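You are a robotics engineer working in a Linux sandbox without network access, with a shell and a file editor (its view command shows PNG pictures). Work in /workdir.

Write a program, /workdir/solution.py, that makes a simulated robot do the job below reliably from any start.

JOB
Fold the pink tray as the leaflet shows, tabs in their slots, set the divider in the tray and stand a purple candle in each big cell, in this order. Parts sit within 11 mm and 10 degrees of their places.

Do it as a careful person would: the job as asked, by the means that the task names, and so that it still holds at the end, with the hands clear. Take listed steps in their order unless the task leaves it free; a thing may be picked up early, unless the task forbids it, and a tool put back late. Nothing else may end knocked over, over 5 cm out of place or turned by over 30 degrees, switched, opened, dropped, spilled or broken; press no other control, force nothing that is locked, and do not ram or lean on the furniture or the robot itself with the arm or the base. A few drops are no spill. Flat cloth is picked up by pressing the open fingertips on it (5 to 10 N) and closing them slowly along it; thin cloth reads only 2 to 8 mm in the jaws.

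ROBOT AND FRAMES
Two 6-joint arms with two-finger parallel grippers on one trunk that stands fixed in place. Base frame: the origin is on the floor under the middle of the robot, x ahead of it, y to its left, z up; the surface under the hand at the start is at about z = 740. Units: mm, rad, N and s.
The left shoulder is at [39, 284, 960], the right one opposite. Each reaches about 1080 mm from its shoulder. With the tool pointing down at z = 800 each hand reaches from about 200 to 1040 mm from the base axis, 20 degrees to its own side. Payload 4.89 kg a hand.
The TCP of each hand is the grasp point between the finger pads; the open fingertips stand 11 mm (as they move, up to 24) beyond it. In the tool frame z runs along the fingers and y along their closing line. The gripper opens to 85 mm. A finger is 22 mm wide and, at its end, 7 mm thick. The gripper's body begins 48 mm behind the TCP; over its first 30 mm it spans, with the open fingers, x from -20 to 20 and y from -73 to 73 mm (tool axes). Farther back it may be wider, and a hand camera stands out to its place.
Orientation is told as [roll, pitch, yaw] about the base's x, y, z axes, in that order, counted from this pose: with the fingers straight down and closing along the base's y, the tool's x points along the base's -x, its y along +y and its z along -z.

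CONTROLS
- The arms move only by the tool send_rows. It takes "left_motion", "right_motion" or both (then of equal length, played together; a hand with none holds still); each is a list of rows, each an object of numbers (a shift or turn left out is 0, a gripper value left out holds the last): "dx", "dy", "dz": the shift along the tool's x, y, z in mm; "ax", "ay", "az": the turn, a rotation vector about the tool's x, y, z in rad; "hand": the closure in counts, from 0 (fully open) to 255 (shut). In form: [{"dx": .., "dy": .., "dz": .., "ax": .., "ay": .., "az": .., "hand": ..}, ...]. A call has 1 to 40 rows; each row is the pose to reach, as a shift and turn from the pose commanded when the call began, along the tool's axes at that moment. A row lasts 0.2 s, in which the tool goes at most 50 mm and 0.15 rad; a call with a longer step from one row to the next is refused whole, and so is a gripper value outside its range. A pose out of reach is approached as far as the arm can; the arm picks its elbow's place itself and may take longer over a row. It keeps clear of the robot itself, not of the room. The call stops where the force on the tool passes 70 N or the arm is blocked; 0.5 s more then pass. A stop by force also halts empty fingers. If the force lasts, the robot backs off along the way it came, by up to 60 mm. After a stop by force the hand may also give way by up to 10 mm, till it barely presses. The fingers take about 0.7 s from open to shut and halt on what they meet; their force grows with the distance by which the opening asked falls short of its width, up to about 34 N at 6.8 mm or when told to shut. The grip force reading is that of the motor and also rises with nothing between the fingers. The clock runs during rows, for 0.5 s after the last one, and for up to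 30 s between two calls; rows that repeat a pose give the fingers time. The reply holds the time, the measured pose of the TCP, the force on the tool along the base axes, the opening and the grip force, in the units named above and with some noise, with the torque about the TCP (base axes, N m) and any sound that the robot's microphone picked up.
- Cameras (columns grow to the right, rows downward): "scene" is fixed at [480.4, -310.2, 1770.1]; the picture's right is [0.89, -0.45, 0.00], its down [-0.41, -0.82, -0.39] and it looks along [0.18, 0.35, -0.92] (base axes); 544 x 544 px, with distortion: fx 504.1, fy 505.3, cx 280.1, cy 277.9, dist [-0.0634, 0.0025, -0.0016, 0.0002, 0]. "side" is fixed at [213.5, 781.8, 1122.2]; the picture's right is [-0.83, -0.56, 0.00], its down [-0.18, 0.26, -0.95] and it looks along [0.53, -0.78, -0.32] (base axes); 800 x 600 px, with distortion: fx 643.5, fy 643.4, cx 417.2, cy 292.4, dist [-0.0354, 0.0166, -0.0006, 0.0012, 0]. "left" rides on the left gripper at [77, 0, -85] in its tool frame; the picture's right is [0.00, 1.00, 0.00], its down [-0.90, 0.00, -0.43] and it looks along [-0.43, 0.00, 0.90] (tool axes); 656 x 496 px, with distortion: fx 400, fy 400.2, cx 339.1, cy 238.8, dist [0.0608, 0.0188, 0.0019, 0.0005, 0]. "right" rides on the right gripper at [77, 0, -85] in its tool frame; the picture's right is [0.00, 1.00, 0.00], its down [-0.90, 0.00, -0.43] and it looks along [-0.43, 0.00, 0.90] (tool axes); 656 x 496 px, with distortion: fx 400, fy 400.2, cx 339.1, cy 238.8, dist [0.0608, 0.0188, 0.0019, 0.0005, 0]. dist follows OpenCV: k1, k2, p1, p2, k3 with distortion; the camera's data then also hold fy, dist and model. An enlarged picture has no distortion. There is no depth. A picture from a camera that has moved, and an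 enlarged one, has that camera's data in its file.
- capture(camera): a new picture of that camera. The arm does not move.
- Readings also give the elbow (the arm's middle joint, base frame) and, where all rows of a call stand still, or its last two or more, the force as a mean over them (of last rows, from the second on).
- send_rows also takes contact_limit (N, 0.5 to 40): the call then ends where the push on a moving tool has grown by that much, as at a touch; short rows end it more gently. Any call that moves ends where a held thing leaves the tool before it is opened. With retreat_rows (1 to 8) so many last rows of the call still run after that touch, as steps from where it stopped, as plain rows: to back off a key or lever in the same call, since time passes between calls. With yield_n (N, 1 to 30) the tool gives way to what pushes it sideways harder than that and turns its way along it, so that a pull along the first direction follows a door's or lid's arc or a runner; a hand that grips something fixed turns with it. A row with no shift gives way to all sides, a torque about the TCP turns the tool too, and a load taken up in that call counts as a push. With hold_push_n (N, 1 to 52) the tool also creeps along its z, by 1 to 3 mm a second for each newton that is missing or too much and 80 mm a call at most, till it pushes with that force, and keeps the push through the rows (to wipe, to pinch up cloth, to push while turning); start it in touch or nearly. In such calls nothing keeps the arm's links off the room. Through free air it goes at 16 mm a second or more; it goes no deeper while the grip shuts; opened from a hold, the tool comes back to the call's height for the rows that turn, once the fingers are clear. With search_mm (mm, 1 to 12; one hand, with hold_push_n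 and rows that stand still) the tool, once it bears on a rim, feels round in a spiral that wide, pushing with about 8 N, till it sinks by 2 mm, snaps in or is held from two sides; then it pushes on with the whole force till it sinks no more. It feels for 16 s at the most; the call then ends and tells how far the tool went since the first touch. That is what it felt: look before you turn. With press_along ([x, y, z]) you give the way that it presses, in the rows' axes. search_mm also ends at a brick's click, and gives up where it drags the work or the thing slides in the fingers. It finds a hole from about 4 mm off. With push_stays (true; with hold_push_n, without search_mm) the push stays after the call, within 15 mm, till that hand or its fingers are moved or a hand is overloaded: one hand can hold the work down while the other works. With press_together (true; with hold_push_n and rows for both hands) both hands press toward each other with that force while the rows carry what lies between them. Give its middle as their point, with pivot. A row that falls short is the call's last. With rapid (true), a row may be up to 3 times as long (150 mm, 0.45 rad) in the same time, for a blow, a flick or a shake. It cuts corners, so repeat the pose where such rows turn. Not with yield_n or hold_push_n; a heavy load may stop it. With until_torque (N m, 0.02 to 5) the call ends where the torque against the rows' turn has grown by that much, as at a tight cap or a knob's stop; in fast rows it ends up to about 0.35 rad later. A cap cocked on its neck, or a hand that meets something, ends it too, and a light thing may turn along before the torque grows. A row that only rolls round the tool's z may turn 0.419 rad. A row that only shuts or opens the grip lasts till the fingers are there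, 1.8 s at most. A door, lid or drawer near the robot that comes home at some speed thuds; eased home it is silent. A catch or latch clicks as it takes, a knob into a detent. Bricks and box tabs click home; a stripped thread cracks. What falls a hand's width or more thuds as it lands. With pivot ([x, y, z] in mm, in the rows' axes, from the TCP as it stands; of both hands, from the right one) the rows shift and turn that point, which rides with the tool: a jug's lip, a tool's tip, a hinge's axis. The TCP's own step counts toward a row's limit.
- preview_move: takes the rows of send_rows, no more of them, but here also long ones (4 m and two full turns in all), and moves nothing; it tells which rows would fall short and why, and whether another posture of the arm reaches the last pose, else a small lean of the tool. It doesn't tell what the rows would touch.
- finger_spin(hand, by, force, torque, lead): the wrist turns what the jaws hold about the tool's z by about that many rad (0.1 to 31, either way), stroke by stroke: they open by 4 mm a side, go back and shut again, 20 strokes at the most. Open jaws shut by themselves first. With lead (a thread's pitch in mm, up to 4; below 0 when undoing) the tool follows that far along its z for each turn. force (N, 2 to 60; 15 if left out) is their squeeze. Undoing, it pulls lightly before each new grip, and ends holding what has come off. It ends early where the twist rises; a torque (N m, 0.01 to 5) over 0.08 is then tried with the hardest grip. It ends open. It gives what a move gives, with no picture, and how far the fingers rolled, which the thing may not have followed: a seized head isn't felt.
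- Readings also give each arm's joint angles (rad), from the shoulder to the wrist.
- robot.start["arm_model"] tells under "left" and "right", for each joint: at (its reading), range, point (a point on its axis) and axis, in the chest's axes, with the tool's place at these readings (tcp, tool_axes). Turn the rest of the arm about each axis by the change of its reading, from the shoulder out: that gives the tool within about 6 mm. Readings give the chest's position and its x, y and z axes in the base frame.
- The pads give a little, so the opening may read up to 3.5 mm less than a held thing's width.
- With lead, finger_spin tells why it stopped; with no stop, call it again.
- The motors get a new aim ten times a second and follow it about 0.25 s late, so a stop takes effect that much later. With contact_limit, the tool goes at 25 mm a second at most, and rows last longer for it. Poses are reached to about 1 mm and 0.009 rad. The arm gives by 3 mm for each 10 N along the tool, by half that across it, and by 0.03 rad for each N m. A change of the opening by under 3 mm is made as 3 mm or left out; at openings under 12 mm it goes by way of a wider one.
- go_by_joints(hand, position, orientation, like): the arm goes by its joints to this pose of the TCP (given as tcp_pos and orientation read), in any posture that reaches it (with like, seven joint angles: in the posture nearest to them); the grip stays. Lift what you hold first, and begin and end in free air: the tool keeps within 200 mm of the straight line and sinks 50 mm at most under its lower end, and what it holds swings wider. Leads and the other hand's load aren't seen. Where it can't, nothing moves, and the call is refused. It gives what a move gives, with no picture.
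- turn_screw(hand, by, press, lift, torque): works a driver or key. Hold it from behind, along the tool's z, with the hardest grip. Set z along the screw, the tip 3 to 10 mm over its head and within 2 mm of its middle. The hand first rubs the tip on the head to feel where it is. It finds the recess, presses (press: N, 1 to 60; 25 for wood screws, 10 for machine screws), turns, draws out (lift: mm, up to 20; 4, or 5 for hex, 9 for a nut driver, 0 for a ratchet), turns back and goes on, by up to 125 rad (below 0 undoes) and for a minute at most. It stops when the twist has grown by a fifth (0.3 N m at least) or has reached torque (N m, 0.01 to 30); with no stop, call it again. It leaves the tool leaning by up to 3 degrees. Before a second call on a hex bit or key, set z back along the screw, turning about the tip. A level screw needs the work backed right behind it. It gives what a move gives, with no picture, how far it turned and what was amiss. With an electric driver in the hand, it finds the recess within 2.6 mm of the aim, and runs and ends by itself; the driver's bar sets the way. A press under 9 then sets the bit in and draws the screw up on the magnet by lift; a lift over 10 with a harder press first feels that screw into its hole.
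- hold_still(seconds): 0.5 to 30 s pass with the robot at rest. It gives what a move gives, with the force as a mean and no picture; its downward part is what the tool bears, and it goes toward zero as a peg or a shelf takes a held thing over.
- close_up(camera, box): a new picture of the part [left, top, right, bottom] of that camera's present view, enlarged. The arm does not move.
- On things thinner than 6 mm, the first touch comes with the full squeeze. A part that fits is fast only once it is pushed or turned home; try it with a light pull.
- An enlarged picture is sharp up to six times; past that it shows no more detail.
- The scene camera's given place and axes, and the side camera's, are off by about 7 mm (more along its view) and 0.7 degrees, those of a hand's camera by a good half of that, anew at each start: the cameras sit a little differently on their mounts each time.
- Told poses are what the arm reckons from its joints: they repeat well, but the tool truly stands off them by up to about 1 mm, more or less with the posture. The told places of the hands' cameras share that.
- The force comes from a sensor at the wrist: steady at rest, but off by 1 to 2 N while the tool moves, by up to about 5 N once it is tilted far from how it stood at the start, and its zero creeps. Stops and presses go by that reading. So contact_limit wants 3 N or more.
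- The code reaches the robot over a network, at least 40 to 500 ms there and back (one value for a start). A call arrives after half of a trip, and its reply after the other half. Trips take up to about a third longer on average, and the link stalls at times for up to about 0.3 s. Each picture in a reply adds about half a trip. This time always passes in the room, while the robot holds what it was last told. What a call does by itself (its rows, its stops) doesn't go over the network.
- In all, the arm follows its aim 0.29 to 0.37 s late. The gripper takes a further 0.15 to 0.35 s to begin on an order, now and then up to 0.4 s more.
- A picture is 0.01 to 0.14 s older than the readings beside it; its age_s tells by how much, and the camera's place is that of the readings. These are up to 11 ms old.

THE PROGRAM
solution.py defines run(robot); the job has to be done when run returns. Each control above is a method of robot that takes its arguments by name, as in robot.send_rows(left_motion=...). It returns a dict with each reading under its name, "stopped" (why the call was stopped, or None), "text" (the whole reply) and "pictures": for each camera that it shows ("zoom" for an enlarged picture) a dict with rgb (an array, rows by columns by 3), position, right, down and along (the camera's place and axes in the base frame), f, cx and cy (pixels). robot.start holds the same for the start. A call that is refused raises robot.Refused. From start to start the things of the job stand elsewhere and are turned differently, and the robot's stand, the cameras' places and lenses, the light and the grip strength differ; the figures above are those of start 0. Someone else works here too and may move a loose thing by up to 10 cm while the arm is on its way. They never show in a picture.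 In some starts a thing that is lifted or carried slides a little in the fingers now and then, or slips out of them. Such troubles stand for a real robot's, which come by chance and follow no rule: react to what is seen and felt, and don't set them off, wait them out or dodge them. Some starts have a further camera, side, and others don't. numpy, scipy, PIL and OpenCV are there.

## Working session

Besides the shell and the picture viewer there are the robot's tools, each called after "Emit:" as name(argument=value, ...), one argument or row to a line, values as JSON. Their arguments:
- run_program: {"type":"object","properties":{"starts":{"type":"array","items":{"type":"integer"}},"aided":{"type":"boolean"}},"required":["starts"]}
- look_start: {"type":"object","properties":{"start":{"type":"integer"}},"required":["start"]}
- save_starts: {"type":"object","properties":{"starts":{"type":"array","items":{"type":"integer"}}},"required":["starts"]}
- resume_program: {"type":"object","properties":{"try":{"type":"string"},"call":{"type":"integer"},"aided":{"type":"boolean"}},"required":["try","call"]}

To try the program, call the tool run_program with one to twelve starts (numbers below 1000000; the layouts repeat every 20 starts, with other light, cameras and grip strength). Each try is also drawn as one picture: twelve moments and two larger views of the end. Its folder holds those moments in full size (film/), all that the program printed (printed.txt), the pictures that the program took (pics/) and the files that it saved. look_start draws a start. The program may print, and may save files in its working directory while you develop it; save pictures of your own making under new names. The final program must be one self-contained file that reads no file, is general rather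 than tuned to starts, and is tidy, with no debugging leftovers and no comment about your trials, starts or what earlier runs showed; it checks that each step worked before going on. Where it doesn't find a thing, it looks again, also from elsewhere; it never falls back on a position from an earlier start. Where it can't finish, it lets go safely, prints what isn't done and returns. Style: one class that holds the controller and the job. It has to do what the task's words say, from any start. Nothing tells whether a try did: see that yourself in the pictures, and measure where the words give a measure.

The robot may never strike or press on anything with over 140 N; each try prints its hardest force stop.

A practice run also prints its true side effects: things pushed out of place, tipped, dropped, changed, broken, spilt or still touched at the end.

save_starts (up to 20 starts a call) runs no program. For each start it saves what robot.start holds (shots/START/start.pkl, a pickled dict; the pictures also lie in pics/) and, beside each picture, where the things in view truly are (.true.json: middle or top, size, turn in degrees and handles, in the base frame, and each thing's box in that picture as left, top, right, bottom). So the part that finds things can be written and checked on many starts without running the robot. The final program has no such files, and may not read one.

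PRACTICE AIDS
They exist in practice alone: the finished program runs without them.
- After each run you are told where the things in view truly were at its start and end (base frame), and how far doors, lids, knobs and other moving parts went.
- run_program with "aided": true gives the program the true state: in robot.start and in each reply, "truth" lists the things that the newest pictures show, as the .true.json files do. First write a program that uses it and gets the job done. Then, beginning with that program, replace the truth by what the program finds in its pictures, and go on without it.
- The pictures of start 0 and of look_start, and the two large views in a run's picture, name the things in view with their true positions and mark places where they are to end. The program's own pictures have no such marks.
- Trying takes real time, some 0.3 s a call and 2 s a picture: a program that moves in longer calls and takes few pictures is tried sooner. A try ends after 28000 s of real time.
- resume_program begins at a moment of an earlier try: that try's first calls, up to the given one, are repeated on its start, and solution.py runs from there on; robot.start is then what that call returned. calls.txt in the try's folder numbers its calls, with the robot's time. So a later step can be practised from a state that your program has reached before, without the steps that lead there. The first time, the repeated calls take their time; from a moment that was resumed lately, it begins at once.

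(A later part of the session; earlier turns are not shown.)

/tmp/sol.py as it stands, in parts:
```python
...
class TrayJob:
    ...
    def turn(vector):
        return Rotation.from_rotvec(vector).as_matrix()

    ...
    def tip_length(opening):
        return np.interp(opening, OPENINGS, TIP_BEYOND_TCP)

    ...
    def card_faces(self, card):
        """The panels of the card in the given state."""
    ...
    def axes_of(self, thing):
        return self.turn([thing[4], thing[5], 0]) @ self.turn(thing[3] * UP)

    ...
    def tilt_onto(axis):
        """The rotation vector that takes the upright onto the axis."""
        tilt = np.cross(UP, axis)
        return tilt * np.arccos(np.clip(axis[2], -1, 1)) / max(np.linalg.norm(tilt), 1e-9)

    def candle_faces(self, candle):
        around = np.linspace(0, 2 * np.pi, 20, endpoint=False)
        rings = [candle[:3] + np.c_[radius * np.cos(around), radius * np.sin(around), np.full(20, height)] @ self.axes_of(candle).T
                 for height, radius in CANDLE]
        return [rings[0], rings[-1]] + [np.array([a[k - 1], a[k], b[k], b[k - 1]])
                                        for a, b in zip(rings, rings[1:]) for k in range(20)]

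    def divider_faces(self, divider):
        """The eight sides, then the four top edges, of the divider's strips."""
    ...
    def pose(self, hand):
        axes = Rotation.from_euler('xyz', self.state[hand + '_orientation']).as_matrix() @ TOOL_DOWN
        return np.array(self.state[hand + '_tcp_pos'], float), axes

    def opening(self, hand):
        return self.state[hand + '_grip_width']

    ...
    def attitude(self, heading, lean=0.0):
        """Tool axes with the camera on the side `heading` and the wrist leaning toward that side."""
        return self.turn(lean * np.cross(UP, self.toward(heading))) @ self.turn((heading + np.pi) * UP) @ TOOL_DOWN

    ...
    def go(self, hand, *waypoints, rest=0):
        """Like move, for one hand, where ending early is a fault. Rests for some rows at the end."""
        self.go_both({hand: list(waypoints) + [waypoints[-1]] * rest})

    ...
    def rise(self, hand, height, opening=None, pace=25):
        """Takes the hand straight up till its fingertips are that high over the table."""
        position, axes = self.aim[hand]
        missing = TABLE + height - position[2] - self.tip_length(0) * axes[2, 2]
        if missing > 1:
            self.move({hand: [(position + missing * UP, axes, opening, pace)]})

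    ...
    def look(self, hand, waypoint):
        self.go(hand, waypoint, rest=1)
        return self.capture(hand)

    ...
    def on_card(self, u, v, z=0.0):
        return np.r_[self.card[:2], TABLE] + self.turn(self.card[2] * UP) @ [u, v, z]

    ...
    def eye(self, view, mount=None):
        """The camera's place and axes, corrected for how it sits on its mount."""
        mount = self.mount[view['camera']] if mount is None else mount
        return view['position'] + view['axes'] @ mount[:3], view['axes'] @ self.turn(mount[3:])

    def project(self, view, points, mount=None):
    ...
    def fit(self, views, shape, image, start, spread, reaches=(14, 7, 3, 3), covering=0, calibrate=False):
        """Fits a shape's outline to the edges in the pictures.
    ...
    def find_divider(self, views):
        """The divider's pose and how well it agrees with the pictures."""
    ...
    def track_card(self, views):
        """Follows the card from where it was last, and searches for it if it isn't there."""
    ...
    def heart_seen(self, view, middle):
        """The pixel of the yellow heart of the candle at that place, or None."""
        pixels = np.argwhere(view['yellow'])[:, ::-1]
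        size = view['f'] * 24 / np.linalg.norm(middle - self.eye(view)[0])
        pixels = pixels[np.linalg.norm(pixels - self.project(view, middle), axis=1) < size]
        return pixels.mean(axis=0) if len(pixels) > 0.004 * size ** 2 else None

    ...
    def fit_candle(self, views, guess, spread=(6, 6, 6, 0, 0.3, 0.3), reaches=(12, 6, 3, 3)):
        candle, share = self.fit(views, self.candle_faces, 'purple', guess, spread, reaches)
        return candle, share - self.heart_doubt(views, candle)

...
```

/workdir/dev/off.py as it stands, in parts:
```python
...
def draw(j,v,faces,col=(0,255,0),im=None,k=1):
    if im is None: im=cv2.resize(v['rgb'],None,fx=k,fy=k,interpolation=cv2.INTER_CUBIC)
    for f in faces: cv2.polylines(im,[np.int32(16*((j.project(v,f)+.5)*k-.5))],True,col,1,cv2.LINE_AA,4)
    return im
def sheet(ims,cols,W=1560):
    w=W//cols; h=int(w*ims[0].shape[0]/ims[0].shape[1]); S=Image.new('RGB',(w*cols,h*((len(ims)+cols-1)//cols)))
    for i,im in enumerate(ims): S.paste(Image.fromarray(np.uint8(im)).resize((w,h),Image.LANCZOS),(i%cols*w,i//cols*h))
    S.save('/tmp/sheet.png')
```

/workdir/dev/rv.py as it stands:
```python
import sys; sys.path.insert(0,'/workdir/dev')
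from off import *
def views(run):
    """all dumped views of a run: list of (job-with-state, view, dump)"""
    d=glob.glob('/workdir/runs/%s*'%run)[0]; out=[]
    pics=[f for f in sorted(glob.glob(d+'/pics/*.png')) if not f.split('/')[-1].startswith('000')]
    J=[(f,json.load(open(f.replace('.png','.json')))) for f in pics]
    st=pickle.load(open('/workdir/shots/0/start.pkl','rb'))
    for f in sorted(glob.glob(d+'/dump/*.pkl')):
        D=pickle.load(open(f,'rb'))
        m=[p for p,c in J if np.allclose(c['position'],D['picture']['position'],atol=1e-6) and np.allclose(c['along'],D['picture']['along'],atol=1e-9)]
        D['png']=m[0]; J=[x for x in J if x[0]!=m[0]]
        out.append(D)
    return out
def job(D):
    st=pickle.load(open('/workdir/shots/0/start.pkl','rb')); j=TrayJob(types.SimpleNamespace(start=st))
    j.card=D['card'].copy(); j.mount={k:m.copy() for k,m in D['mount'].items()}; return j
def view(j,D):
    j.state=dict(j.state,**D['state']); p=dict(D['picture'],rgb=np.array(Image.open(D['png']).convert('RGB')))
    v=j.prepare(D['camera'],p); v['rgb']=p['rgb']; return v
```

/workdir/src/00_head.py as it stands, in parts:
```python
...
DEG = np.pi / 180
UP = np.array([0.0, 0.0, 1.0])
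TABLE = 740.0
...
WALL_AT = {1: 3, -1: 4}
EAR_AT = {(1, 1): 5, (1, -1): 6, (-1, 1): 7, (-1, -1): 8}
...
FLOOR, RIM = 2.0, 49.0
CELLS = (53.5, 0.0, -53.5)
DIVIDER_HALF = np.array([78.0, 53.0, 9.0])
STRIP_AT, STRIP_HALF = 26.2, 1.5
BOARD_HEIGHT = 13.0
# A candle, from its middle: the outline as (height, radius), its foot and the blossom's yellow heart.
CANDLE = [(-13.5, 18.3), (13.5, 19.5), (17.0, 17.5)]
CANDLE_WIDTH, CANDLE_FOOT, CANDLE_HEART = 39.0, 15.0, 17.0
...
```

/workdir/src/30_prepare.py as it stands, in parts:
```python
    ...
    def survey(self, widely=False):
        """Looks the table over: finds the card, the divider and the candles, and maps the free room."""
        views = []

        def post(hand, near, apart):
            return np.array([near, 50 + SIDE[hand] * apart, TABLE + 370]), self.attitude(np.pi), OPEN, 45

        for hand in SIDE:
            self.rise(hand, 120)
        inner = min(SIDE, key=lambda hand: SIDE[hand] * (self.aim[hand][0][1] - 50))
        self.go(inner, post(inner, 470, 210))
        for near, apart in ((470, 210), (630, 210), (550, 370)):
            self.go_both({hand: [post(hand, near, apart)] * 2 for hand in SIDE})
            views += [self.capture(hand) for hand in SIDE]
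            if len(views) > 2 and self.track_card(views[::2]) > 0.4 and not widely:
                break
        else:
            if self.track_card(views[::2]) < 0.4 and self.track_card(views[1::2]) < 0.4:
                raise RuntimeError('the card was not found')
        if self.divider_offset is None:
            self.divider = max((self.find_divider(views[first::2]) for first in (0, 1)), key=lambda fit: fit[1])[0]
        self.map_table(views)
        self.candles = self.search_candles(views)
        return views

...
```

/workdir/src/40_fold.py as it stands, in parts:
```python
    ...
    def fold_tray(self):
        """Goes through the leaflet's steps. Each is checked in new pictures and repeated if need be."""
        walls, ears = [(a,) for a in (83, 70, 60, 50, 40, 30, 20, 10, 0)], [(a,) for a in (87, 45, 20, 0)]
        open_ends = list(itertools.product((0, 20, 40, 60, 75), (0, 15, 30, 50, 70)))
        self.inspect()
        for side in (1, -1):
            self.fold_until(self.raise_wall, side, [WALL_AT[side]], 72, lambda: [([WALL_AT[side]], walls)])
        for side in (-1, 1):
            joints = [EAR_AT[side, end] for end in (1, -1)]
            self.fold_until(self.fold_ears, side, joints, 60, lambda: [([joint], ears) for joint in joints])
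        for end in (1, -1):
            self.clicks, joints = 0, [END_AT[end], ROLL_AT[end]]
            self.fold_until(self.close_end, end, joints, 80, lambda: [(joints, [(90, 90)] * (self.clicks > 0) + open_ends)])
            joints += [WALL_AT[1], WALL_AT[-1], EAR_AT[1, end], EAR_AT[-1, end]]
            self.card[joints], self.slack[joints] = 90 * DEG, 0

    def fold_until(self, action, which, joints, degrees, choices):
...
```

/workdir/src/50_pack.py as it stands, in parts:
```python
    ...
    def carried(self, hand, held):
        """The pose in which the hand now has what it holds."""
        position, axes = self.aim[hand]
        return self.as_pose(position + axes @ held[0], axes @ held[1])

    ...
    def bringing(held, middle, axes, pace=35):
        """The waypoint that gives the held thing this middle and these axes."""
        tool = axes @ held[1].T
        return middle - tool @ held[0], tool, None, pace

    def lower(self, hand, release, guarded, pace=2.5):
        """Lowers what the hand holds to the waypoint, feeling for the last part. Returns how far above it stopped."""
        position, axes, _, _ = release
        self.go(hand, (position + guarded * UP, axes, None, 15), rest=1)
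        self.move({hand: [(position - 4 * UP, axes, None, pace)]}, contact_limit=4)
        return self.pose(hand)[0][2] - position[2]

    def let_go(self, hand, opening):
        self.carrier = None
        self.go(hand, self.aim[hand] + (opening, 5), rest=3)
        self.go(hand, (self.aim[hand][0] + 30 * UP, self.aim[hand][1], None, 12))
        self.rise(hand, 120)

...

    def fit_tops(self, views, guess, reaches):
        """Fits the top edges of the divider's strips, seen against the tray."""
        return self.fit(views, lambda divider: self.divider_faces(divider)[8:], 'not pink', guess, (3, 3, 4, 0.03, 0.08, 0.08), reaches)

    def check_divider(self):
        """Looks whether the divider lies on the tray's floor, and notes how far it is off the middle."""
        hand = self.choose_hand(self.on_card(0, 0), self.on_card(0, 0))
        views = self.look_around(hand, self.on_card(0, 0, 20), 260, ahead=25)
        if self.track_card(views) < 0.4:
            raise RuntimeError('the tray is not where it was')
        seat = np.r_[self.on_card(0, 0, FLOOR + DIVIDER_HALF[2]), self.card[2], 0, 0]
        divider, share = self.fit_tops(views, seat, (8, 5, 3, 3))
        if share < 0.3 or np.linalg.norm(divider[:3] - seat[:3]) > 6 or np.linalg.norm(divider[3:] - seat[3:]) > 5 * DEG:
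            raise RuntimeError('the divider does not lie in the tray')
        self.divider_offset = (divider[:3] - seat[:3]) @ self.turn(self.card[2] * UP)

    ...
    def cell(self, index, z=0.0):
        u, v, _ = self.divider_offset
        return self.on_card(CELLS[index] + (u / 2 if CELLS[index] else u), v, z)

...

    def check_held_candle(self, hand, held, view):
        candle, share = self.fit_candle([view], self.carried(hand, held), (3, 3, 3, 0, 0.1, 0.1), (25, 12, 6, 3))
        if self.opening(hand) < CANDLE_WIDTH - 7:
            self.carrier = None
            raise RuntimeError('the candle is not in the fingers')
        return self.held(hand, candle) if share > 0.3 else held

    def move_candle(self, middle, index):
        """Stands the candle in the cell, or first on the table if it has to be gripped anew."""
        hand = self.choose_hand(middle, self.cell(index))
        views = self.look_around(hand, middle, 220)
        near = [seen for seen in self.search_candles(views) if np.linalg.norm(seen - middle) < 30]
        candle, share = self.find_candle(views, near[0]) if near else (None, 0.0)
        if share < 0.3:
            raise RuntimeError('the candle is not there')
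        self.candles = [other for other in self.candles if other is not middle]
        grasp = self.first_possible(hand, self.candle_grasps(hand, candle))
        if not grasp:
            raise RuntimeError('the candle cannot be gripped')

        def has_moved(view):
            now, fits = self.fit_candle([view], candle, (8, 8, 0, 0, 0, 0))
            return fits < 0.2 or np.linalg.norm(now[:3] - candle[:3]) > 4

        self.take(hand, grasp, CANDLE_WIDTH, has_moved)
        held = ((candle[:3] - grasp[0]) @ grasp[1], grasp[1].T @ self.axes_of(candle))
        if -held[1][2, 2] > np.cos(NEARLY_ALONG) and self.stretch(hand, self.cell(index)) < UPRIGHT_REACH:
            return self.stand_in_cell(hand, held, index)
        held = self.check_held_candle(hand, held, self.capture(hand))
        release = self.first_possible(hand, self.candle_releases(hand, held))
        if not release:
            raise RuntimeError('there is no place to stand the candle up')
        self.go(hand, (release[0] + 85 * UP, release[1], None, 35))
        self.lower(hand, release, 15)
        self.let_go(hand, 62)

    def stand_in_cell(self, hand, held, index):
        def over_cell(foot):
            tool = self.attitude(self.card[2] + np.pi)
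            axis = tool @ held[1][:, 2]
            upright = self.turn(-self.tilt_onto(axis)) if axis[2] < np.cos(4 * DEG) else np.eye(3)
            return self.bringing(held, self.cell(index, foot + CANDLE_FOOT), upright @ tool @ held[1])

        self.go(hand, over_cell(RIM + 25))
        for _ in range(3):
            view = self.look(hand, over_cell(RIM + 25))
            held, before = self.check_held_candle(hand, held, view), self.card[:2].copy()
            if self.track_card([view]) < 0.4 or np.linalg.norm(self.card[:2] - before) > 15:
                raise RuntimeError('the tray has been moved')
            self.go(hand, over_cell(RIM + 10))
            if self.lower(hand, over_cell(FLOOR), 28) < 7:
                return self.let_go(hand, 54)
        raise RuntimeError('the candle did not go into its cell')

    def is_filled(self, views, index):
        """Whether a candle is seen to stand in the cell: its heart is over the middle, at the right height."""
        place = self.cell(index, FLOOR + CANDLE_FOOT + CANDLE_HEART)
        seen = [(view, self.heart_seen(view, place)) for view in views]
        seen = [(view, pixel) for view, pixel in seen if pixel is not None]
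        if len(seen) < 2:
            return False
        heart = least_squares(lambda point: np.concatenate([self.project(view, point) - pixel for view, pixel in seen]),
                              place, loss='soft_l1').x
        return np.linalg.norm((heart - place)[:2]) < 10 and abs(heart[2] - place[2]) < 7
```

Emit:
resume_program(
  try="028_start17",
  call=200,
  aided=true,
)

```text
start 17: the program ran to its end; ended at 724 s after 201 calls; force stops 0; side effects: blossom0 is still touched; picture: runs/031_start17/film.png
truly, at the start (base frame, mm): pink tray middle [698.0, 60.0, 741.0], turned -23.0 degrees; card divider middle [614.0, -168.0, 762.0], turned 96.0 degrees; blossom candle middle [653.0, -342.0, 759.0], turned -6.0 degrees; blossom candle middle [756.0, -136.0, 773.0], turned 170.0 degrees; blossom candle middle [801.0, -261.0, 773.0], turned 42.0 degrees; pink tray left wall top middle [574.0, 114.0, 741.0], turned to -0.0 degrees (shut 90.0, open 0.0); pink tray left back ear middle [630.0, 174.0, 741.0], turned to 0.0 degrees (shut 90.0, open 0.0); pink tray left inner wall middle [551.0, 124.0, 741.0], turned to -0.0 degrees (shut 90.0, open 0.0); pink tray left outer wall middle [598.0, 103.0, 741.0], turned to 0.0 degrees (shut 90.0, open 0.0); pink tray left front ear middle [568.0, 31.0, 741.0], turned to -0.0 degrees (shut 90.0, open 0.0); pink tray back wall middle [730.0, 133.0, 741.0], turned to -0.0 degrees (shut 90.0, open 0.0); pink tray front wall middle [666.0, -13.0, 741.0], turned to -0.0 degrees (shut 90.0, open 0.0); candle board middle [715.0, -213.0, 746.0], turned -94.0 degrees; pink tray right back ear middle [828.0, 89.0, 741.0], turned to -0.0 degrees (shut 90.0, open 0.0); pink tray right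 outer wall middle [798.0, 16.0, 741.0], turned to 0.0 degrees (shut 90.0, open 0.0); pink tray right front ear middle [766.0, -54.0, 741.0], turned to -0.0 degrees (shut 90.0, open 0.0)
truly, at the end (base frame, mm): pink tray middle [610.0, 71.0, 741.0], turned 1.0 degrees; card divider middle [610.0, 70.0, 751.0], turned -179.0 degrees; blossom candle middle [719.0, -52.0, 760.0], turned -117.0 degrees; blossom candle middle [570.0, 190.0, 760.0], turned -167.0 degrees; blossom candle middle [630.0, -60.0, 760.0], turned 31.0 degrees; pink tray right front ear middle [694.0, 41.0, 763.0], turned to 89.5 degrees (shut 90.0, open 0.0); pink tray front wall middle [611.0, 15.0, 765.0], turned to 89.4 degrees (shut 90.0, open 0.0); pink tray right outer wall middle [696.0, 73.0, 765.0], turned to 89.4 degrees (shut 90.0, open 0.0); pink tray right inner wall middle [691.0, 73.0, 765.0], turned to 84.3 degrees (shut 90.0, open 0.0); pink tray right wall top middle [694.0, 73.0, 788.0], turned to 94.8 degrees (shut 90.0, open 0.0); candle board middle [715.0, -213.0, 746.0], turned -94.0 degrees; pink tray right back ear middle [693.0, 105.0, 763.0], turned to 89.5 degrees (shut 90.0, open 0.0); pink tray left front ear middle [527.0, 38.0, 763.0], turned to 89.5 degrees (shut 90.0, open 0.0); pink tray back wall middle [609.0, 128.0, 765.0], turned to 89.4 degrees (shut 90.0, open 0.0); pink tray left inner wall middle [529.0, 70.0, 765.0], turned to 86.3 degrees (shut 90.0, open 0.0); pink tray left wall top middle [526.0, 70.0, 788.0], turned to 92.8 degrees (shut 90.0, open 0.0)
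truly, parts that move: pink tray left wall top turns from 90 (shut) to 0 (open) degrees: -0 at the start, -1.1 to 94.2 on the way, 92.8 at the end; pink tray left back ear turns from 90 (shut) to 0 (open) degrees: 0 at the start, 0 to 90.1 on the way, 89.5 at the end; pink tray left inner wall turns from 90 (shut) to 0 (open) degrees: -0 at the start, -1.2 to 103.1 on the way, 86.3 at the end; pink tray left outer wall turns from 90 (shut) to 0 (open) degrees: 0 at the start, -0.2 to 90.6 on the way, 89.4 at the end; pink tray left front ear turns from 90 (shut) to 0 (open) degrees: -0 at the start, -0 to 90.1 on the way, 89.5 at the end; pink tray back wall turns from 90 (shut) to 0 (open) degrees: -0 at the start, -0 to 89.4 on the way, 89.4 at the end; pink tray front wall turns from 90 (shut) to 0 (open) degrees: -0 at the start, -0 to 89.4 on the way, 89.4 at the end; pink tray right back ear turns from 90 (shut) to 0 (open) degrees: -0 at the start, -0 to 90.6 on the way, 89.5 at the end
move candle: the tray has been moved
move candle: the tray has been moved
move candle: the tray has been moved
move candle: the fingers missed it
LIMIT
```

```bash
cd /workdir; cut -c1-150 runs/031_start17/log.txt | sed 's/90 90 90 90 90 90 90 90 90 90//; s/@610,71.*//' | head -60; cat > /tmp/a.py <<'E'
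import sys; sys.path.insert(0,'/workdir/dev')
from rv import *
V=views('031_start17'); print([(k,D['camera'][0],round(D['state']['time_s'])) for k,D in enumerate(V[:30])])
ims=[]
for k in (8,10,20):
    D=V[k]; j=job(V[k]); v=view(j,D)
    ims.append(draw(j,v,j.card_faces(j.card)))
    c=v['card']; im=np.dstack([np.nan_to_num(c)*255]*3); im[np.isnan(c)]=[255,0,0]; ims.append(im)
sheet(ims[::2]+ims[1::2],3)
E
python /tmp/a.py
```

```text
 415 >> <lambda>
 415 >> put_in_divider
 415 >> survey False
 424 card ll [607.8  72.5] 1.2  sh0.89 
 424 survey div [ 615.2 -166.7  756.8] cand [ 754. -134.] [ 808. -262.] [ 650. -336.]
 424 >> set_divider
 440 divider [614.0, -168.0, 762.0] err[ 1.4 -0.4 -2.3] tilt 3/0 dyaw 0.8 sh0.44
 440  pose right [ 619.5 -194.5  780.4] wrist [ 0. -0.  1.] cam [-1.  -0.1  0. ] clear 1
 458 card r [610.   72.7] 1.3  sh0.79 
 458  divfit [ 0.1  1.  -2.7] [608.0, 71.0, 816.0] err[-0.1  2.5 -4.7] tilt 3/3 dyaw 0.9 sh0.59
 465  lower right -3.6 [-0.3 -0.3  0.5]
 470 >> check_divider
 484 card lll [608.7  71.5] 1.3  sh0.66 
 484  divfit [ 1.2 -1.5 -2.2] [610.0, 70.0, 751.0] err[-0.  -0.  -2.2] tilt 1/0 dyaw -0.5 sh0.79
 484 >> put_in_candles
 490 card ll [608.1  72.1] 1.2  sh0.93 
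 490 survey div [ 615.4 -168.4  759.7] cand [ 756. -134.] [ 808. -262.] [ 650. -336.]
 490 >> move_candle [ 756. -134.  766.] 0
 503 candle [756.0, -136.0, 773.0] err[ 0.6 -0.1 -0.9] tilt 0/0 h-149 sh0.89
 503  pose right [ 756.6 -136.1  795.1] wrist [-0. -0.  1.] cam [-0.9 -0.4  0. ] clear 21
 508  recheck [ 0.3 -0.1  0. ] [756.0, -136.0, 773.0] err[ 0.8 -0.2 -0.9] tilt 0/0 h-149 sh0.87 w57.1
 521  recheck [-1.6  0.7  0.7] [661.0, 72.0, 835.0] err[-0.4  0.7 -0.3] tilt 3/0 h84 sh0.56 w39.1
 521 card r [610.5  72.9] 1.0  sh0.00 
 521 !! move_candle the tray has been moved
 521 >> put_aside right
 531  lower right 10.5 [-0.2 -0.3  1.2]
 542 card ll [608.1  72.1] 1.3  sh0.90 
 544 card lll [607.8  72.3] 1.2  sh0.80 
 544 card lll [607.8  72.3] 1.2  sh0.81 
 544 survey div [ 615.4 -168.4  759.7] cand [ 806. -260.] [568. -52.] [ 650. -336.]
 544 >> move_candle [568. -52. 766.] 0
 557 candle [569.0, -50.0, 760.0] err[-0.5  0.1 -0.4] tilt 1/0 h69 sh0.86
 557  pose left [568.4 -50.  782.6] wrist [-0. -0.  1.] cam [-0.7  0.7  0. ] clear 22
 562  recheck [ 0.3 -0.5  0. ] [569.0, -50.0, 760.0] err[-0.3 -0.4 -0.4] tilt 1/0 h69 sh0.89 w57.1
 574  recheck [ 0.6 -0.5 -3.4] [662.0, 72.0, 834.0] err[ 1.2 -0.4 -3.4] tilt 8/0 h17 sh0.56 w39.1
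 574 card l [607.8  72.3] 1.2  sh0.00 
 574 !! move_candle the tray has been moved
 574 >> put_aside left
 584  lower left 10.8 [ 0.3 -0.4  1.2]
 595 card ll [608.2  72.3] 1.3  sh0.92 
 597 card lll [608.   72.5] 1.3  sh0.88 
 597 card lll [608.   72.6] 1.2  sh0.90 
 597 survey div [ 615.4 -168.4  759.7] cand [ 806. -260.] [568. 190.] [ 650. -336.]
 597 >> move_candle [ 806. -260.  766.] 0
 609 candle [801.0, -261.0, 773.0] err[ 0.9 -0.1 -0.3] tilt 0/0 h-24 sh0.88
 609  pose right [ 801.9 -261.1  795.7] wrist [-0. -0.  1.] cam [-1.  -0.2  0. ] clear 21
 614  recheck [ 0.2 -0.   0. ] [801.0, -261.0, 773.0] err[ 1.1 -0.1 -0.3] tilt 0/0 h-24 sh0.82 w57.1
 627  recheck [ 1.6 -0.4 -2.4] [662.0, 72.0, 834.0] err[ 2.5 -0.4 -2.5] tilt 9/0 h-16 sh0.55 w39.7
 627 card r [608.   72.6] 1.2  sh0.00 
 627 !! move_candle the tray has been moved
 627 >> put_aside right
 636  lower right 10.5 [-0.8 -0.2  1.6]
 646 card ll [608.   72.2] 1.3  sh0.93 
 649 card lll [607.9  72.4] 1.4  sh0.90 
 649 card lll [607.9  72.4] 1.4  sh0.90 
 649 survey div [ 615.4 -168.4  759.7] cand [568. 190.] [568. -50.] [ 650. -336.]
 649 >> move_candle [568. -50. 766.] 0
 662 candle [570.0, -49.0, 760.0] err[-1.  -0.8 -0.4] tilt 1/0 h76 sh0.87
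 662  pose left [569.  -49.8 782.7] wrist [-0. -0.  1.] cam [-0.7  0.7  0. ] clear 22
 667  recheck [ 0.3 -0.4  0. ] [570.0, -49.0, 760.0] err[-0.7 -1.2 -0.4] tilt 1/0 h76 sh0.87 w57.1
[(0, 'l', 422), (1, 'r', 422), (2, 'l', 424), (3, 'r', 424), (4, 'r', 434), (5, 'r', 437), (6, 'r', 440), (7, 'r', 446), (8, 'r', 458), (9, 'l', 477), (10, 'l', 480), (11, 'l', 484), (12, 'l', 488), (13, 'r', 488), (14, 'l', 490), (15, 'r', 490), (16, 'r', 497), (17, 'r', 500), (18, 'r', 503), (19, 'r', 508), (20, 'r', 521), (21, 'l', 540), (22, 'r', 540), (23, 'l', 542), (24, 'r', 542), (25, 'l', 544), (26, 'r', 544), (27, 'l', 551), (28, 'l', 554), (29, 'l', 557)]
```

View /tmp/sheet.png

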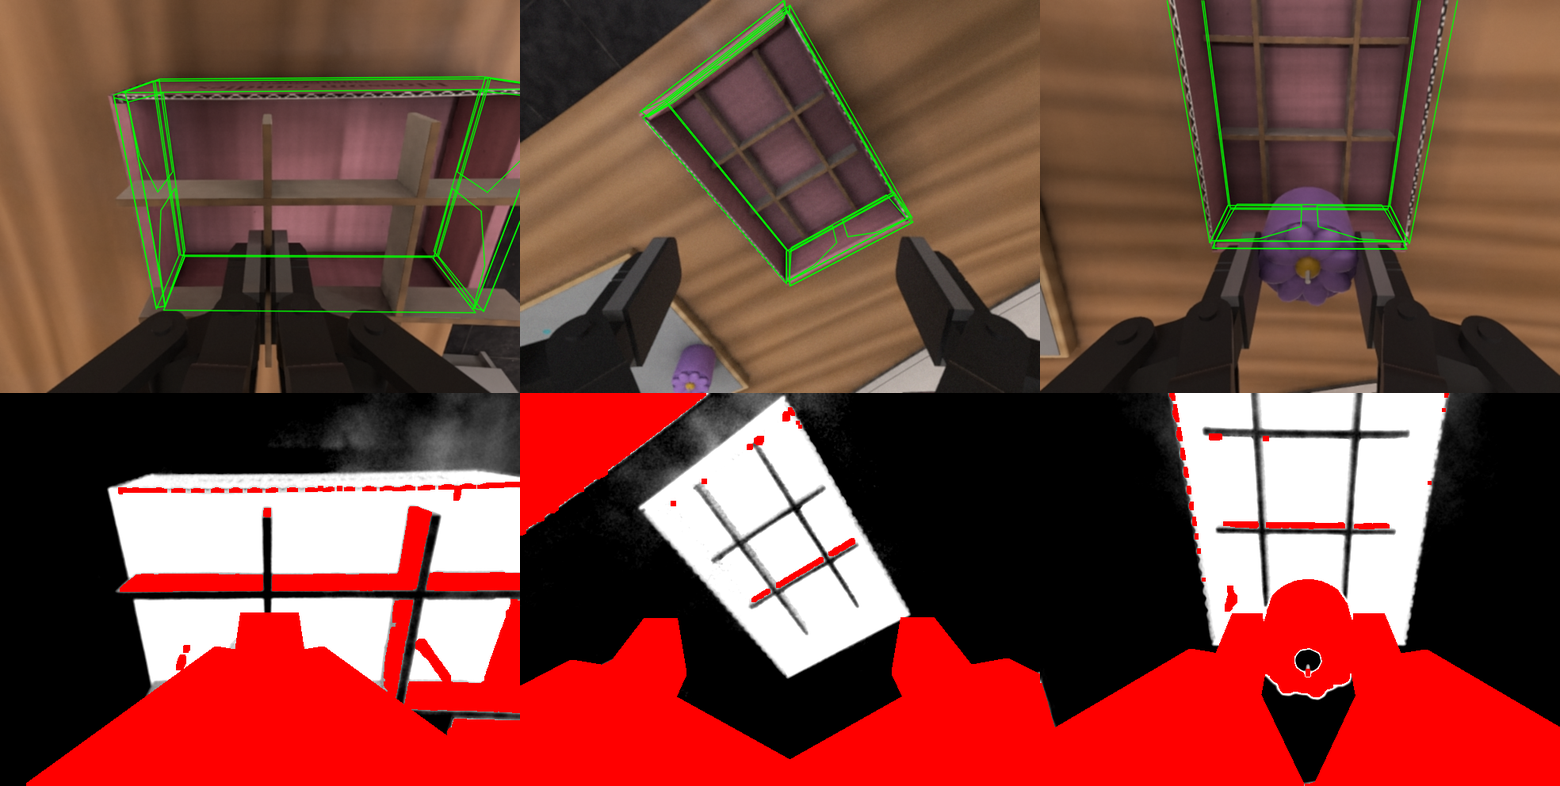

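```bash
cd /workdir; tail -22 runs/031_start17/log.txt | cut -c1-130 | grep -v ' card '; cat > /tmp/a.py <<'E'
import sys; sys.path.insert(0,'/workdir/dev')
from rv import *
np.set_printoptions(precision=2)
V=views('031_start17'); j=job(V[12])
def box(p):
    x,y,yaw,ub,ut,vb,vt,hw,he=p
    F=[]
    for s in (1,-1):
        F.append([(-ub,s*vb,0),(ub,s*vb,0),(ut,s*vt,hw),(-ut,s*vt,hw)])
        F.append([(s*ub,-vb,0),(s*ub,vb,0),(s*ut,vt,he),(s*ut,-vt,he)])
    F.append([(-ub,-vb,0),(ub,-vb,0),(ub,vb,0),(-ub,vb,0)])
    return [np.array([x,y,TABLE])+np.array(f)@j.turn(yaw*UP).T for f in F]
for ks in ([9,10,11,12,14],[1,3,13,15,8,20],[9,10,11,12,13,14,15,8,20]):
    vs=[view(j,V[k]) for k in ks]
    p,sh=j.fit(vs,box,'card',[610,71,1.2*DEG,87,87,57,57,47.6,47.7],[3,3,.03,2,2,2,2,2,2],(8,5,3,3)); print(p[:2],p[2]/DEG,p[3:],sh)
def tops(p):
    sol.DIVIDER_HALF[:2]=p[8:10]; F=[]
    for way,s in itertools.product((0,1),(1,-1)):
        at=s*p[6+way]; F.append(np.array([(a*p[8+way],at+b*p[10],9) for a,b in ((-1,-1),(1,-1),(1,1),(-1,1))])[:,[way,1-way,2]])
    return p[:3]+np.array(F)@j.axes_of(p).T
for r,ks in (('031_start17',[9,10,11]),('031_start17',[20]),('030_start0',[24,25]),('031_start17',[8]),('030_start0',[23])):
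    V=views(r); j=job(V[ks[0]]); vs=[view(j,V[k]) for k in ks]; T=[t for t in V[ks[0]]['truth'] if t['name']=='card divider'][0]
    g=np.r_[T['centre'],T['yaw']*DEG,0,0,26.2,26.2,78,53,1.5]
    p,sh=j.fit(vs,tops,'not pink',g,[3,3,3*(len(ks)>1),.03,.03,.03,1,1,1,1,.3],(14,8,5,3,3)); print(r,ks,p[:3]-T['centre'],p[3:6]/DEG,p[6:],sh)
E
python /tmp/a.py
```

```text
 627 >> put_aside right
 636  lower right 10.5 [-0.8 -0.2  1.6]
 649 survey div [ 615.4 -168.4  759.7] cand [568. 190.] [568. -50.] [ 650. -336.]
 649 >> move_candle [568. -50. 766.] 0
 662 candle [570.0, -49.0, 760.0] err[-1.  -0.8 -0.4] tilt 1/0 h76 sh0.87
 662  pose left [569.  -49.8 782.7] wrist [-0. -0.  1.] cam [-0.7  0.7  0. ] clear 22
 667  recheck [ 0.3 -0.4  0. ] [570.0, -49.0, 760.0] err[-0.7 -1.2 -0.4] tilt 1/0 h76 sh0.87 w57.1
 675 !! move_candle the fingers missed it
 686 survey div [ 615.4 -168.4  759.7] cand [628. -62.] [568. 190.] [ 650. -336.]
 686 >> move_candle [ 650. -336.  766.] 0
 698 candle [653.0, -342.0, 759.0] err[ 0.  -0.1  0.1] tilt 86/88 h-98 sh0.65
 698  pose right [ 652.3 -347.3  769.9] wrist [-0.1 -0.5  0.9] cam [-0.1 -0.9 -0.5] clear 6
 706  recheck [0.4 1.6 0. ] [653.0, -342.0, 759.0] err[0.4 1.5 0.1] tilt 86/88 h-98 sh0.79 w58.0
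 714  recheck [-1.   2.9 -0.7] [651.0, -342.0, 845.0] err[ 1.   2.8 -0.9] tilt 88/88 h-98 sh0.76 w38.9
 714  pose right [724.4 -60.6 767.9] wrist [ 0.4 -0.7  0.5] cam [-0.3  0.5  0.8] clear 7
 724  lower right -0.6 [-5.  -1.2  2.1]
[609.61  71.56] 1.207864797307892 [88.6  86.08 56.59 55.96 48.27 47.62] 0.8340807174887892
[609.41  71.64] 1.769215435513393 [86.84 87.28 57.39 55.42 47.98 47.74] 0.8864168618266979
[609.62  71.32] 1.3757752627725985 [87.49 86.12 56.78 56.   47.72 47.67] 0.8146853146853147
031_start17 [9, 10, 11] [-0.27  0.01 -1.67] [-179.46    0.25    0.26] [25.81 25.71 77.38 52.11  1.75] 0.883008356545961
031_start17 [20] [ 2.39 -0.46  0.  ] [-179.02   -0.01    0.09] [25.25 25.21 75.42 51.99  1.54] 0.8818897637795275
030_start0 [24, 25] [ 0.91  0.07 -1.13] [179.54  -0.43  -0.15] [25.36 25.54 76.17 51.48  1.71] 0.9218106995884774
031_start17 [8] [ 0.35 -0.44  0.  ] [-178.53    0.02    0.13] [26.32 26.24 78.   52.95  1.26] 0.4473684210526316
030_start0 [23] [-0.38  0.59  0.  ] [180.37  -0.12   0.8 ] [26.17 28.48 77.96 52.96  1.2 ] 0.625
```

```bash
cd /workdir; sed -i 's/DIVIDER_HALF = np.array(\[78.0, 53.0, 9.0\])/DIVIDER_HALF = np.array([77.0, 52.3, 8.5])/; s/STRIP_AT, STRIP_HALF = 26.2, 1.5/STRIP_AT, STRIP_HALF = 25.6, 1.5/' src/00_head.py; cat > /tmp/a.py <<'E'
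import sys; sys.path.insert(0,'/workdir/dev')
from rv import *
np.set_printoptions(precision=2)
ims=[]
for r in ('031_start17','030_start4'):
  for D in views(r):
    w=D['state'][D['camera']+'_grip_width']
    if not 30<w<45: continue
    j=job(D); v=view(j,D); p,R=j.pose(D['camera'])
    T=min([t for t in D['truth'] if t['name']=='blossom candle'],key=lambda t:np.linalg.norm(p-t['centre']))
    if T['tilt']>5: continue
    c=np.r_[p-(5.5+j.tip_length(39))*UP,0,0,0]
    print(r,c[:3]+5*UP-T['centre'],j.heart_seen(v,c[:3])-j.project(v,c[:3]+17*UP))
    F=j.candle_faces(c)
    im=draw(j,v,F[:2]+[np.array([f[2] for f in F[2:22]])],k=3)
    m=np.isnan(v['purple']); m=cv2.resize(np.uint8(m),None,fx=3,fy=3)>0; im[m]=im[m]*.6+[60,0,0]
    ims.append(im[215*3:400*3,250*3:430*3])
sheet(ims,4)
E
python /tmp/a.py
```

```text
031_start17 [ 1.4   0.1  -0.53] [-0.72 -3.82]
031_start17 [-0.1   0.   -0.53] [-3.52 -2.49]
031_start17 [ 0.1   0.4  -0.43] [-0.51  0.93]
030_start4 [ 0.4   0.4  -1.63] [ 3.46 -1.34]
```

View /tmp/sheet.png

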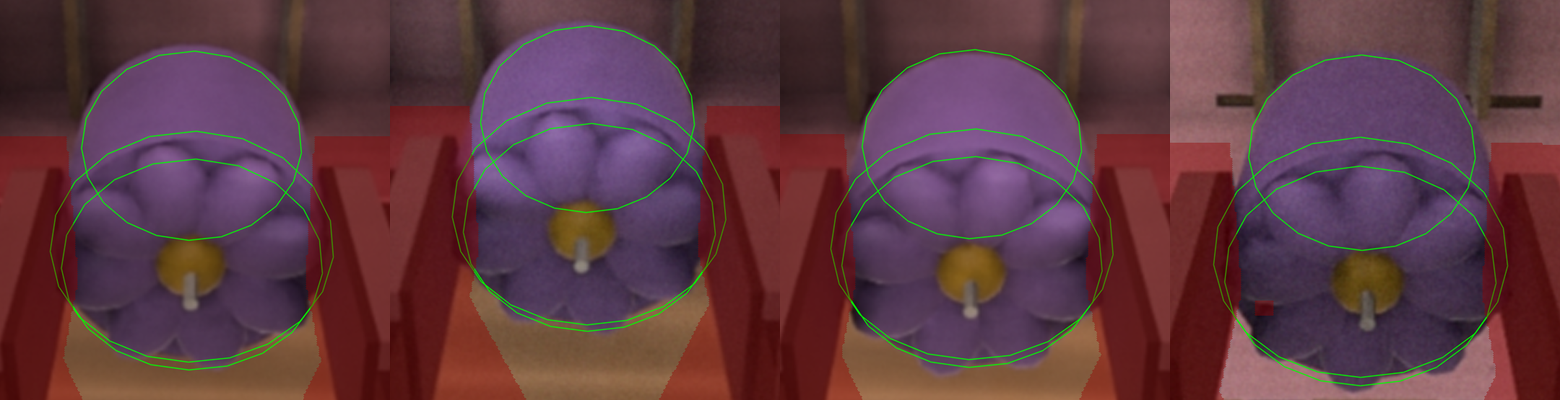

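```bash
cd /workdir; cat > dev/ed.py <<'E'
def sub(f,a,b):
    s=open(f).read(); assert a in s,(f,a); open(f,'w').write(s.replace(a,b,1))
def between(f,a,b,new):
    s=open(f).read(); i=s.index(a); k=s.index(b,i) if b else len(s); open(f,'w').write(s[:i]+new+s[k:])
E
python - <<'E'
import sys; sys.path.insert(0,'dev')
from ed import *
sub('src/00_head.py',"[(-13.5, 18.3), (13.5, 19.5), (17.0, 17.5)]","[(-14.0, 18.7), (13.0, 19.5), (17.0, 17.5)]")
sub('src/40_fold.py',"""            joints += [WALL_AT[1], WALL_AT[-1], EAR_AT[1, end], EAR_AT[-1, end]]
            self.card[joints], self.slack[joints] = 90 * DEG, 0
""","""            joints += [WALL_AT[1], WALL_AT[-1], EAR_AT[1, end], EAR_AT[-1, end]]
            self.card[joints], self.slack[joints] = 91 * DEG, 0
""")
between('src/30_prepare.py',"            if len(views) > 2 and self.track_card","        if self.divider_offset is None",'''            if len(views) > (4 if widely else 2) and any(self.track_card(views[first::2]) > 0.4 for first in (0, 1)):
                break
        else:
            raise RuntimeError('the card was not found')
''')
k='src/50_pack.py'
between(k,"    def fit_tops","    def check_divider",'''    def fit_tops(self, views, guess, reaches, spread=(3, 3, 4, 0.03, 0.08, 0.08)):
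        """Fits the top edges of the divider's strips, seen against the tray."""
        return self.fit(views, lambda divider: self.divider_faces(divider)[8:], 'not pink', guess, spread, reaches)

    def seat(self, u=0.0, v=0.0):
        """The pose of the divider when it lies in the tray."""
        return np.r_[self.on_card(u, v, FLOOR + DIVIDER_HALF[2]), self.card[2], 0, 0]

''')
sub(k,"        seat = np.r_[self.on_card(0, 0, FLOOR + DIVIDER_HALF[2]), self.card[2], 0, 0]\n","        seat = self.seat()\n")
sub(k,"self.divider_offset = (divider[:3] - seat[:3]) @ self.turn(self.card[2] * UP)","self.divider_offset = ((divider[:3] - seat[:3]) @ self.turn(self.card[2] * UP))[:2]")
sub(k,"u, v, _ = self.divider_offset","u, v = self.divider_offset")
between(k,"    def check_held_candle","    def move_candle",'''    def check_held_candle(self, hand, held, view):
        """How the candle now sits in the fingers."""
        if self.opening(hand) < CANDLE_WIDTH - 7:
            self.carrier = None
            raise RuntimeError('the candle is not in the fingers')
        for tilt in (0, 0.2):
            candle, share = self.fit_candle([view], self.carried(hand, held), (3, 3, 3, 0, tilt, tilt), (25, 12, 6, 4))
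            if share > 0.35:
                return self.held(hand, candle)
        return held

''')
between(k,"    def stand_in_cell","    def is_filled",'''    def stand_in_cell(self, hand, held, index):
        def standing(foot):
            tool = self.attitude(self.card[2] + np.pi)
            axis = tool @ held[1][:, 2]
            upright = self.turn(-self.tilt_onto(axis)) if axis[2] < np.cos(4 * DEG) else np.eye(3)
            return self.bringing(held, foot + CANDLE_FOOT * UP, upright @ tool @ held[1])

        for _ in range(3):
            view = self.look(hand, standing(self.on_card(max(CELLS[index], 0), 0, RIM + 25)))
            held = self.check_held_candle(hand, held, view)
            seat = self.seat(*self.divider_offset)
            divider, share = self.fit_tops([view], seat, (20, 10, 5, 3), (6, 6, 0, 0.05, 0, 0))
            if share < 0.4:
                raise RuntimeError('the tray has been moved')
            self.card[:3] += (divider - seat)[[0, 1, 3]]
            self.go(hand, standing(self.cell(index, RIM + 12)))
            if self.lower(hand, standing(self.cell(index, FLOOR)), 26) < 7:
                return self.let_go(hand, 54)
            self.rise(hand, RIM + 45)
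        raise RuntimeError('the candle did not go into its cell')

''')
E
cat > /tmp/a.py <<'E'
import sys; sys.path.insert(0,'/workdir/dev')
from rv import *
np.set_printoptions(precision=2)
V=views('031_start17')
for ks in ([8],[9,10,11],[12,14],[13,15]):
    j=job(V[ks[0]]); j.card[3:]=91*DEG; vs=[view(j,V[k]) for k in ks]; sh=j.track_card(vs); print(ks,j.card[:2],j.card[2]/DEG,sh)
for r,ks in (('031_start17',[9,10,11]),('031_start17',[20]),('030_start0',[24,25]),('031_start17',[8]),('030_start0',[23]),('030_start4',[23])):
    V=views(r); j=job(V[ks[0]]); vs=[view(j,V[k]) for k in ks]; T=[t for t in V[ks[0]]['truth'] if t['name']=='card divider'][0]
    g=np.r_[np.add(T['centre'],[1,-1,-.5]),T['yaw']*DEG,0,0]
    p,sh=j.fit_tops(vs,g,(20,10,5,3),*([(6,6,0,.05,0,0)] if ks==[20] else [])); print(r,ks,p[:3]-T['centre'],p[3:6]/DEG,T['yaw'],T['tilt'],sh)
for r,ks in (('031_start17',[4,5,6]),('030_start0',[19,20,21]),('030_start4',[19,20,21])):
    V=views(r); j=job(V[ks[0]]); vs=[view(j,V[k]) for k in ks]; T=[t for t in V[ks[0]]['truth'] if t['name']=='card divider'][0]
    p,sh=j.find_divider(vs); print(r,ks,p[:3]-T['centre'],p[3:6]/DEG,T['yaw'],sh)
for r in ('031_start17','030_start4'):
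  for D in views(r):
    w=D['state'][D['camera']+'_grip_width']
    if not 30<w<45: continue
    j=job(D); v=view(j,D); p,R=j.pose(D['camera'])
    T=min([t for t in D['truth'] if t['name']=='blossom candle'],key=lambda t:np.linalg.norm(p-t['centre']))
    if T['tilt']>5: continue
    for off in ([0,0,0],[0,0,6],[5,0,0]):
        c=np.r_[p-(5.5+j.tip_length(39))*UP+off,0,0,0]
        q,sh=j.fit_candle([v],c,(3,3,3,0,0,0),(25,12,6,4)); print(r,q[:3]+5*UP-T['centre'],'%.2f'%sh,end=' | ')
    print()
E
python /tmp/a.py
```

```text
[8] [610.67  72.68] 1.4698675525590372 0.7358490566037735
[9, 10, 11] [609.6   71.17] 1.3027327477263269 0.8418277680140598
[12, 14] [609.33  71.77] 1.2699193384029017 0.8238805970149253
[13, 15] [609.54  70.31] 1.6195324557820538 0.9237057220708447
031_start17 [9, 10, 11] [-0.35 -0.03 -0.69] [-179.44   -0.02    0.21] -179.0 0 0.8571428571428571
031_start17 [20] [ 2.64 -0.48 -0.5 ] [-179.05    0.      0.  ] -179.0 0 0.8333333333333334
030_start0 [24, 25] [ 0.92  0.04 -1.4 ] [179.56   0.31  -0.29] 180.0 0 0.8909853249475891
031_start17 [8] [ 1.56  1.97 -5.83] [-178.95    0.74   -1.21] -179.0 3 0.5
030_start0 [23] [ 1.98 -4.91  0.68] [180.74 -11.43   1.12] 180.0 1 0.3469387755102041
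030_start4 [23] [-0.29 -1.39 -0.74] [-0.12  0.78 -0.57] 0.0 2 0.6363636363636364
031_start17 [4, 5, 6] [ 0.93 -0.1  -0.82] [-83.34   0.14   1.16] 96.0 0.4762550881953867
030_start0 [19, 20, 21] [ 1.11 -0.31 -0.69] [67.11 -0.29  0.6 ] 67.0 0.49945945945945946
030_start4 [19, 20, 21] [-0.26 -0.01 -0.7 ] [-40.12  -0.37   0.17] -40.0 0.6047297297297297
031_start17 [ 1.31 -0.01 -2.72] 0.69 | 031_start17 [ 1.33 -0.03 -2.76] 0.68 | 031_start17 [ 1.39 -0.03 -2.88] 0.69 | 
031_start17 [-0.05 -0.85 -2.18] 0.71 | 031_start17 [-0.16 -0.87 -1.89] 0.73 | 031_start17 [-0.14 -0.87 -1.93] 0.73 | 
031_start17 [ 1.58  0.12 -2.13] 0.72 | 031_start17 [ 1.43  0.05 -1.83] 0.71 | 031_start17 [ 1.3   0.13 -1.44] 0.65 | 
030_start4 [ 0.58  1.18 -2.64] 0.70 | 030_start4 [ 0.47  1.18 -2.4 ] 0.74 | 030_start4 [ 0.6   1.15 -2.66] 0.68 | 
```

```bash
cd /workdir; cat > /tmp/a.py <<'E'
import sys; sys.path.insert(0,'/workdir/dev')
from rv import *
ims=[]
for r,ks in (('031_start17',[8]),('030_start0',[23])):
    V=views(r); j=job(V[ks[0]]); vs=[view(j,V[k]) for k in ks]; T=[t for t in V[ks[0]]['truth'] if t['name']=='card divider'][0]
    g=np.r_[np.add(T['centre'],[0,0,-.5]),T['yaw']*DEG,0,0]
    p,sh=j.fit_tops(vs,g,(20,10,5,3))
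    im=draw(j,vs[0],j.divider_faces(p)[8:],k=2); im=draw(j,vs[0],j.divider_faces(g)[8:],(255,255,0),im,k=2)
    ims.append(im[200:900,200:])
sheet(ims,2)
E
python /tmp/a.py
```

```text
(no output)
```

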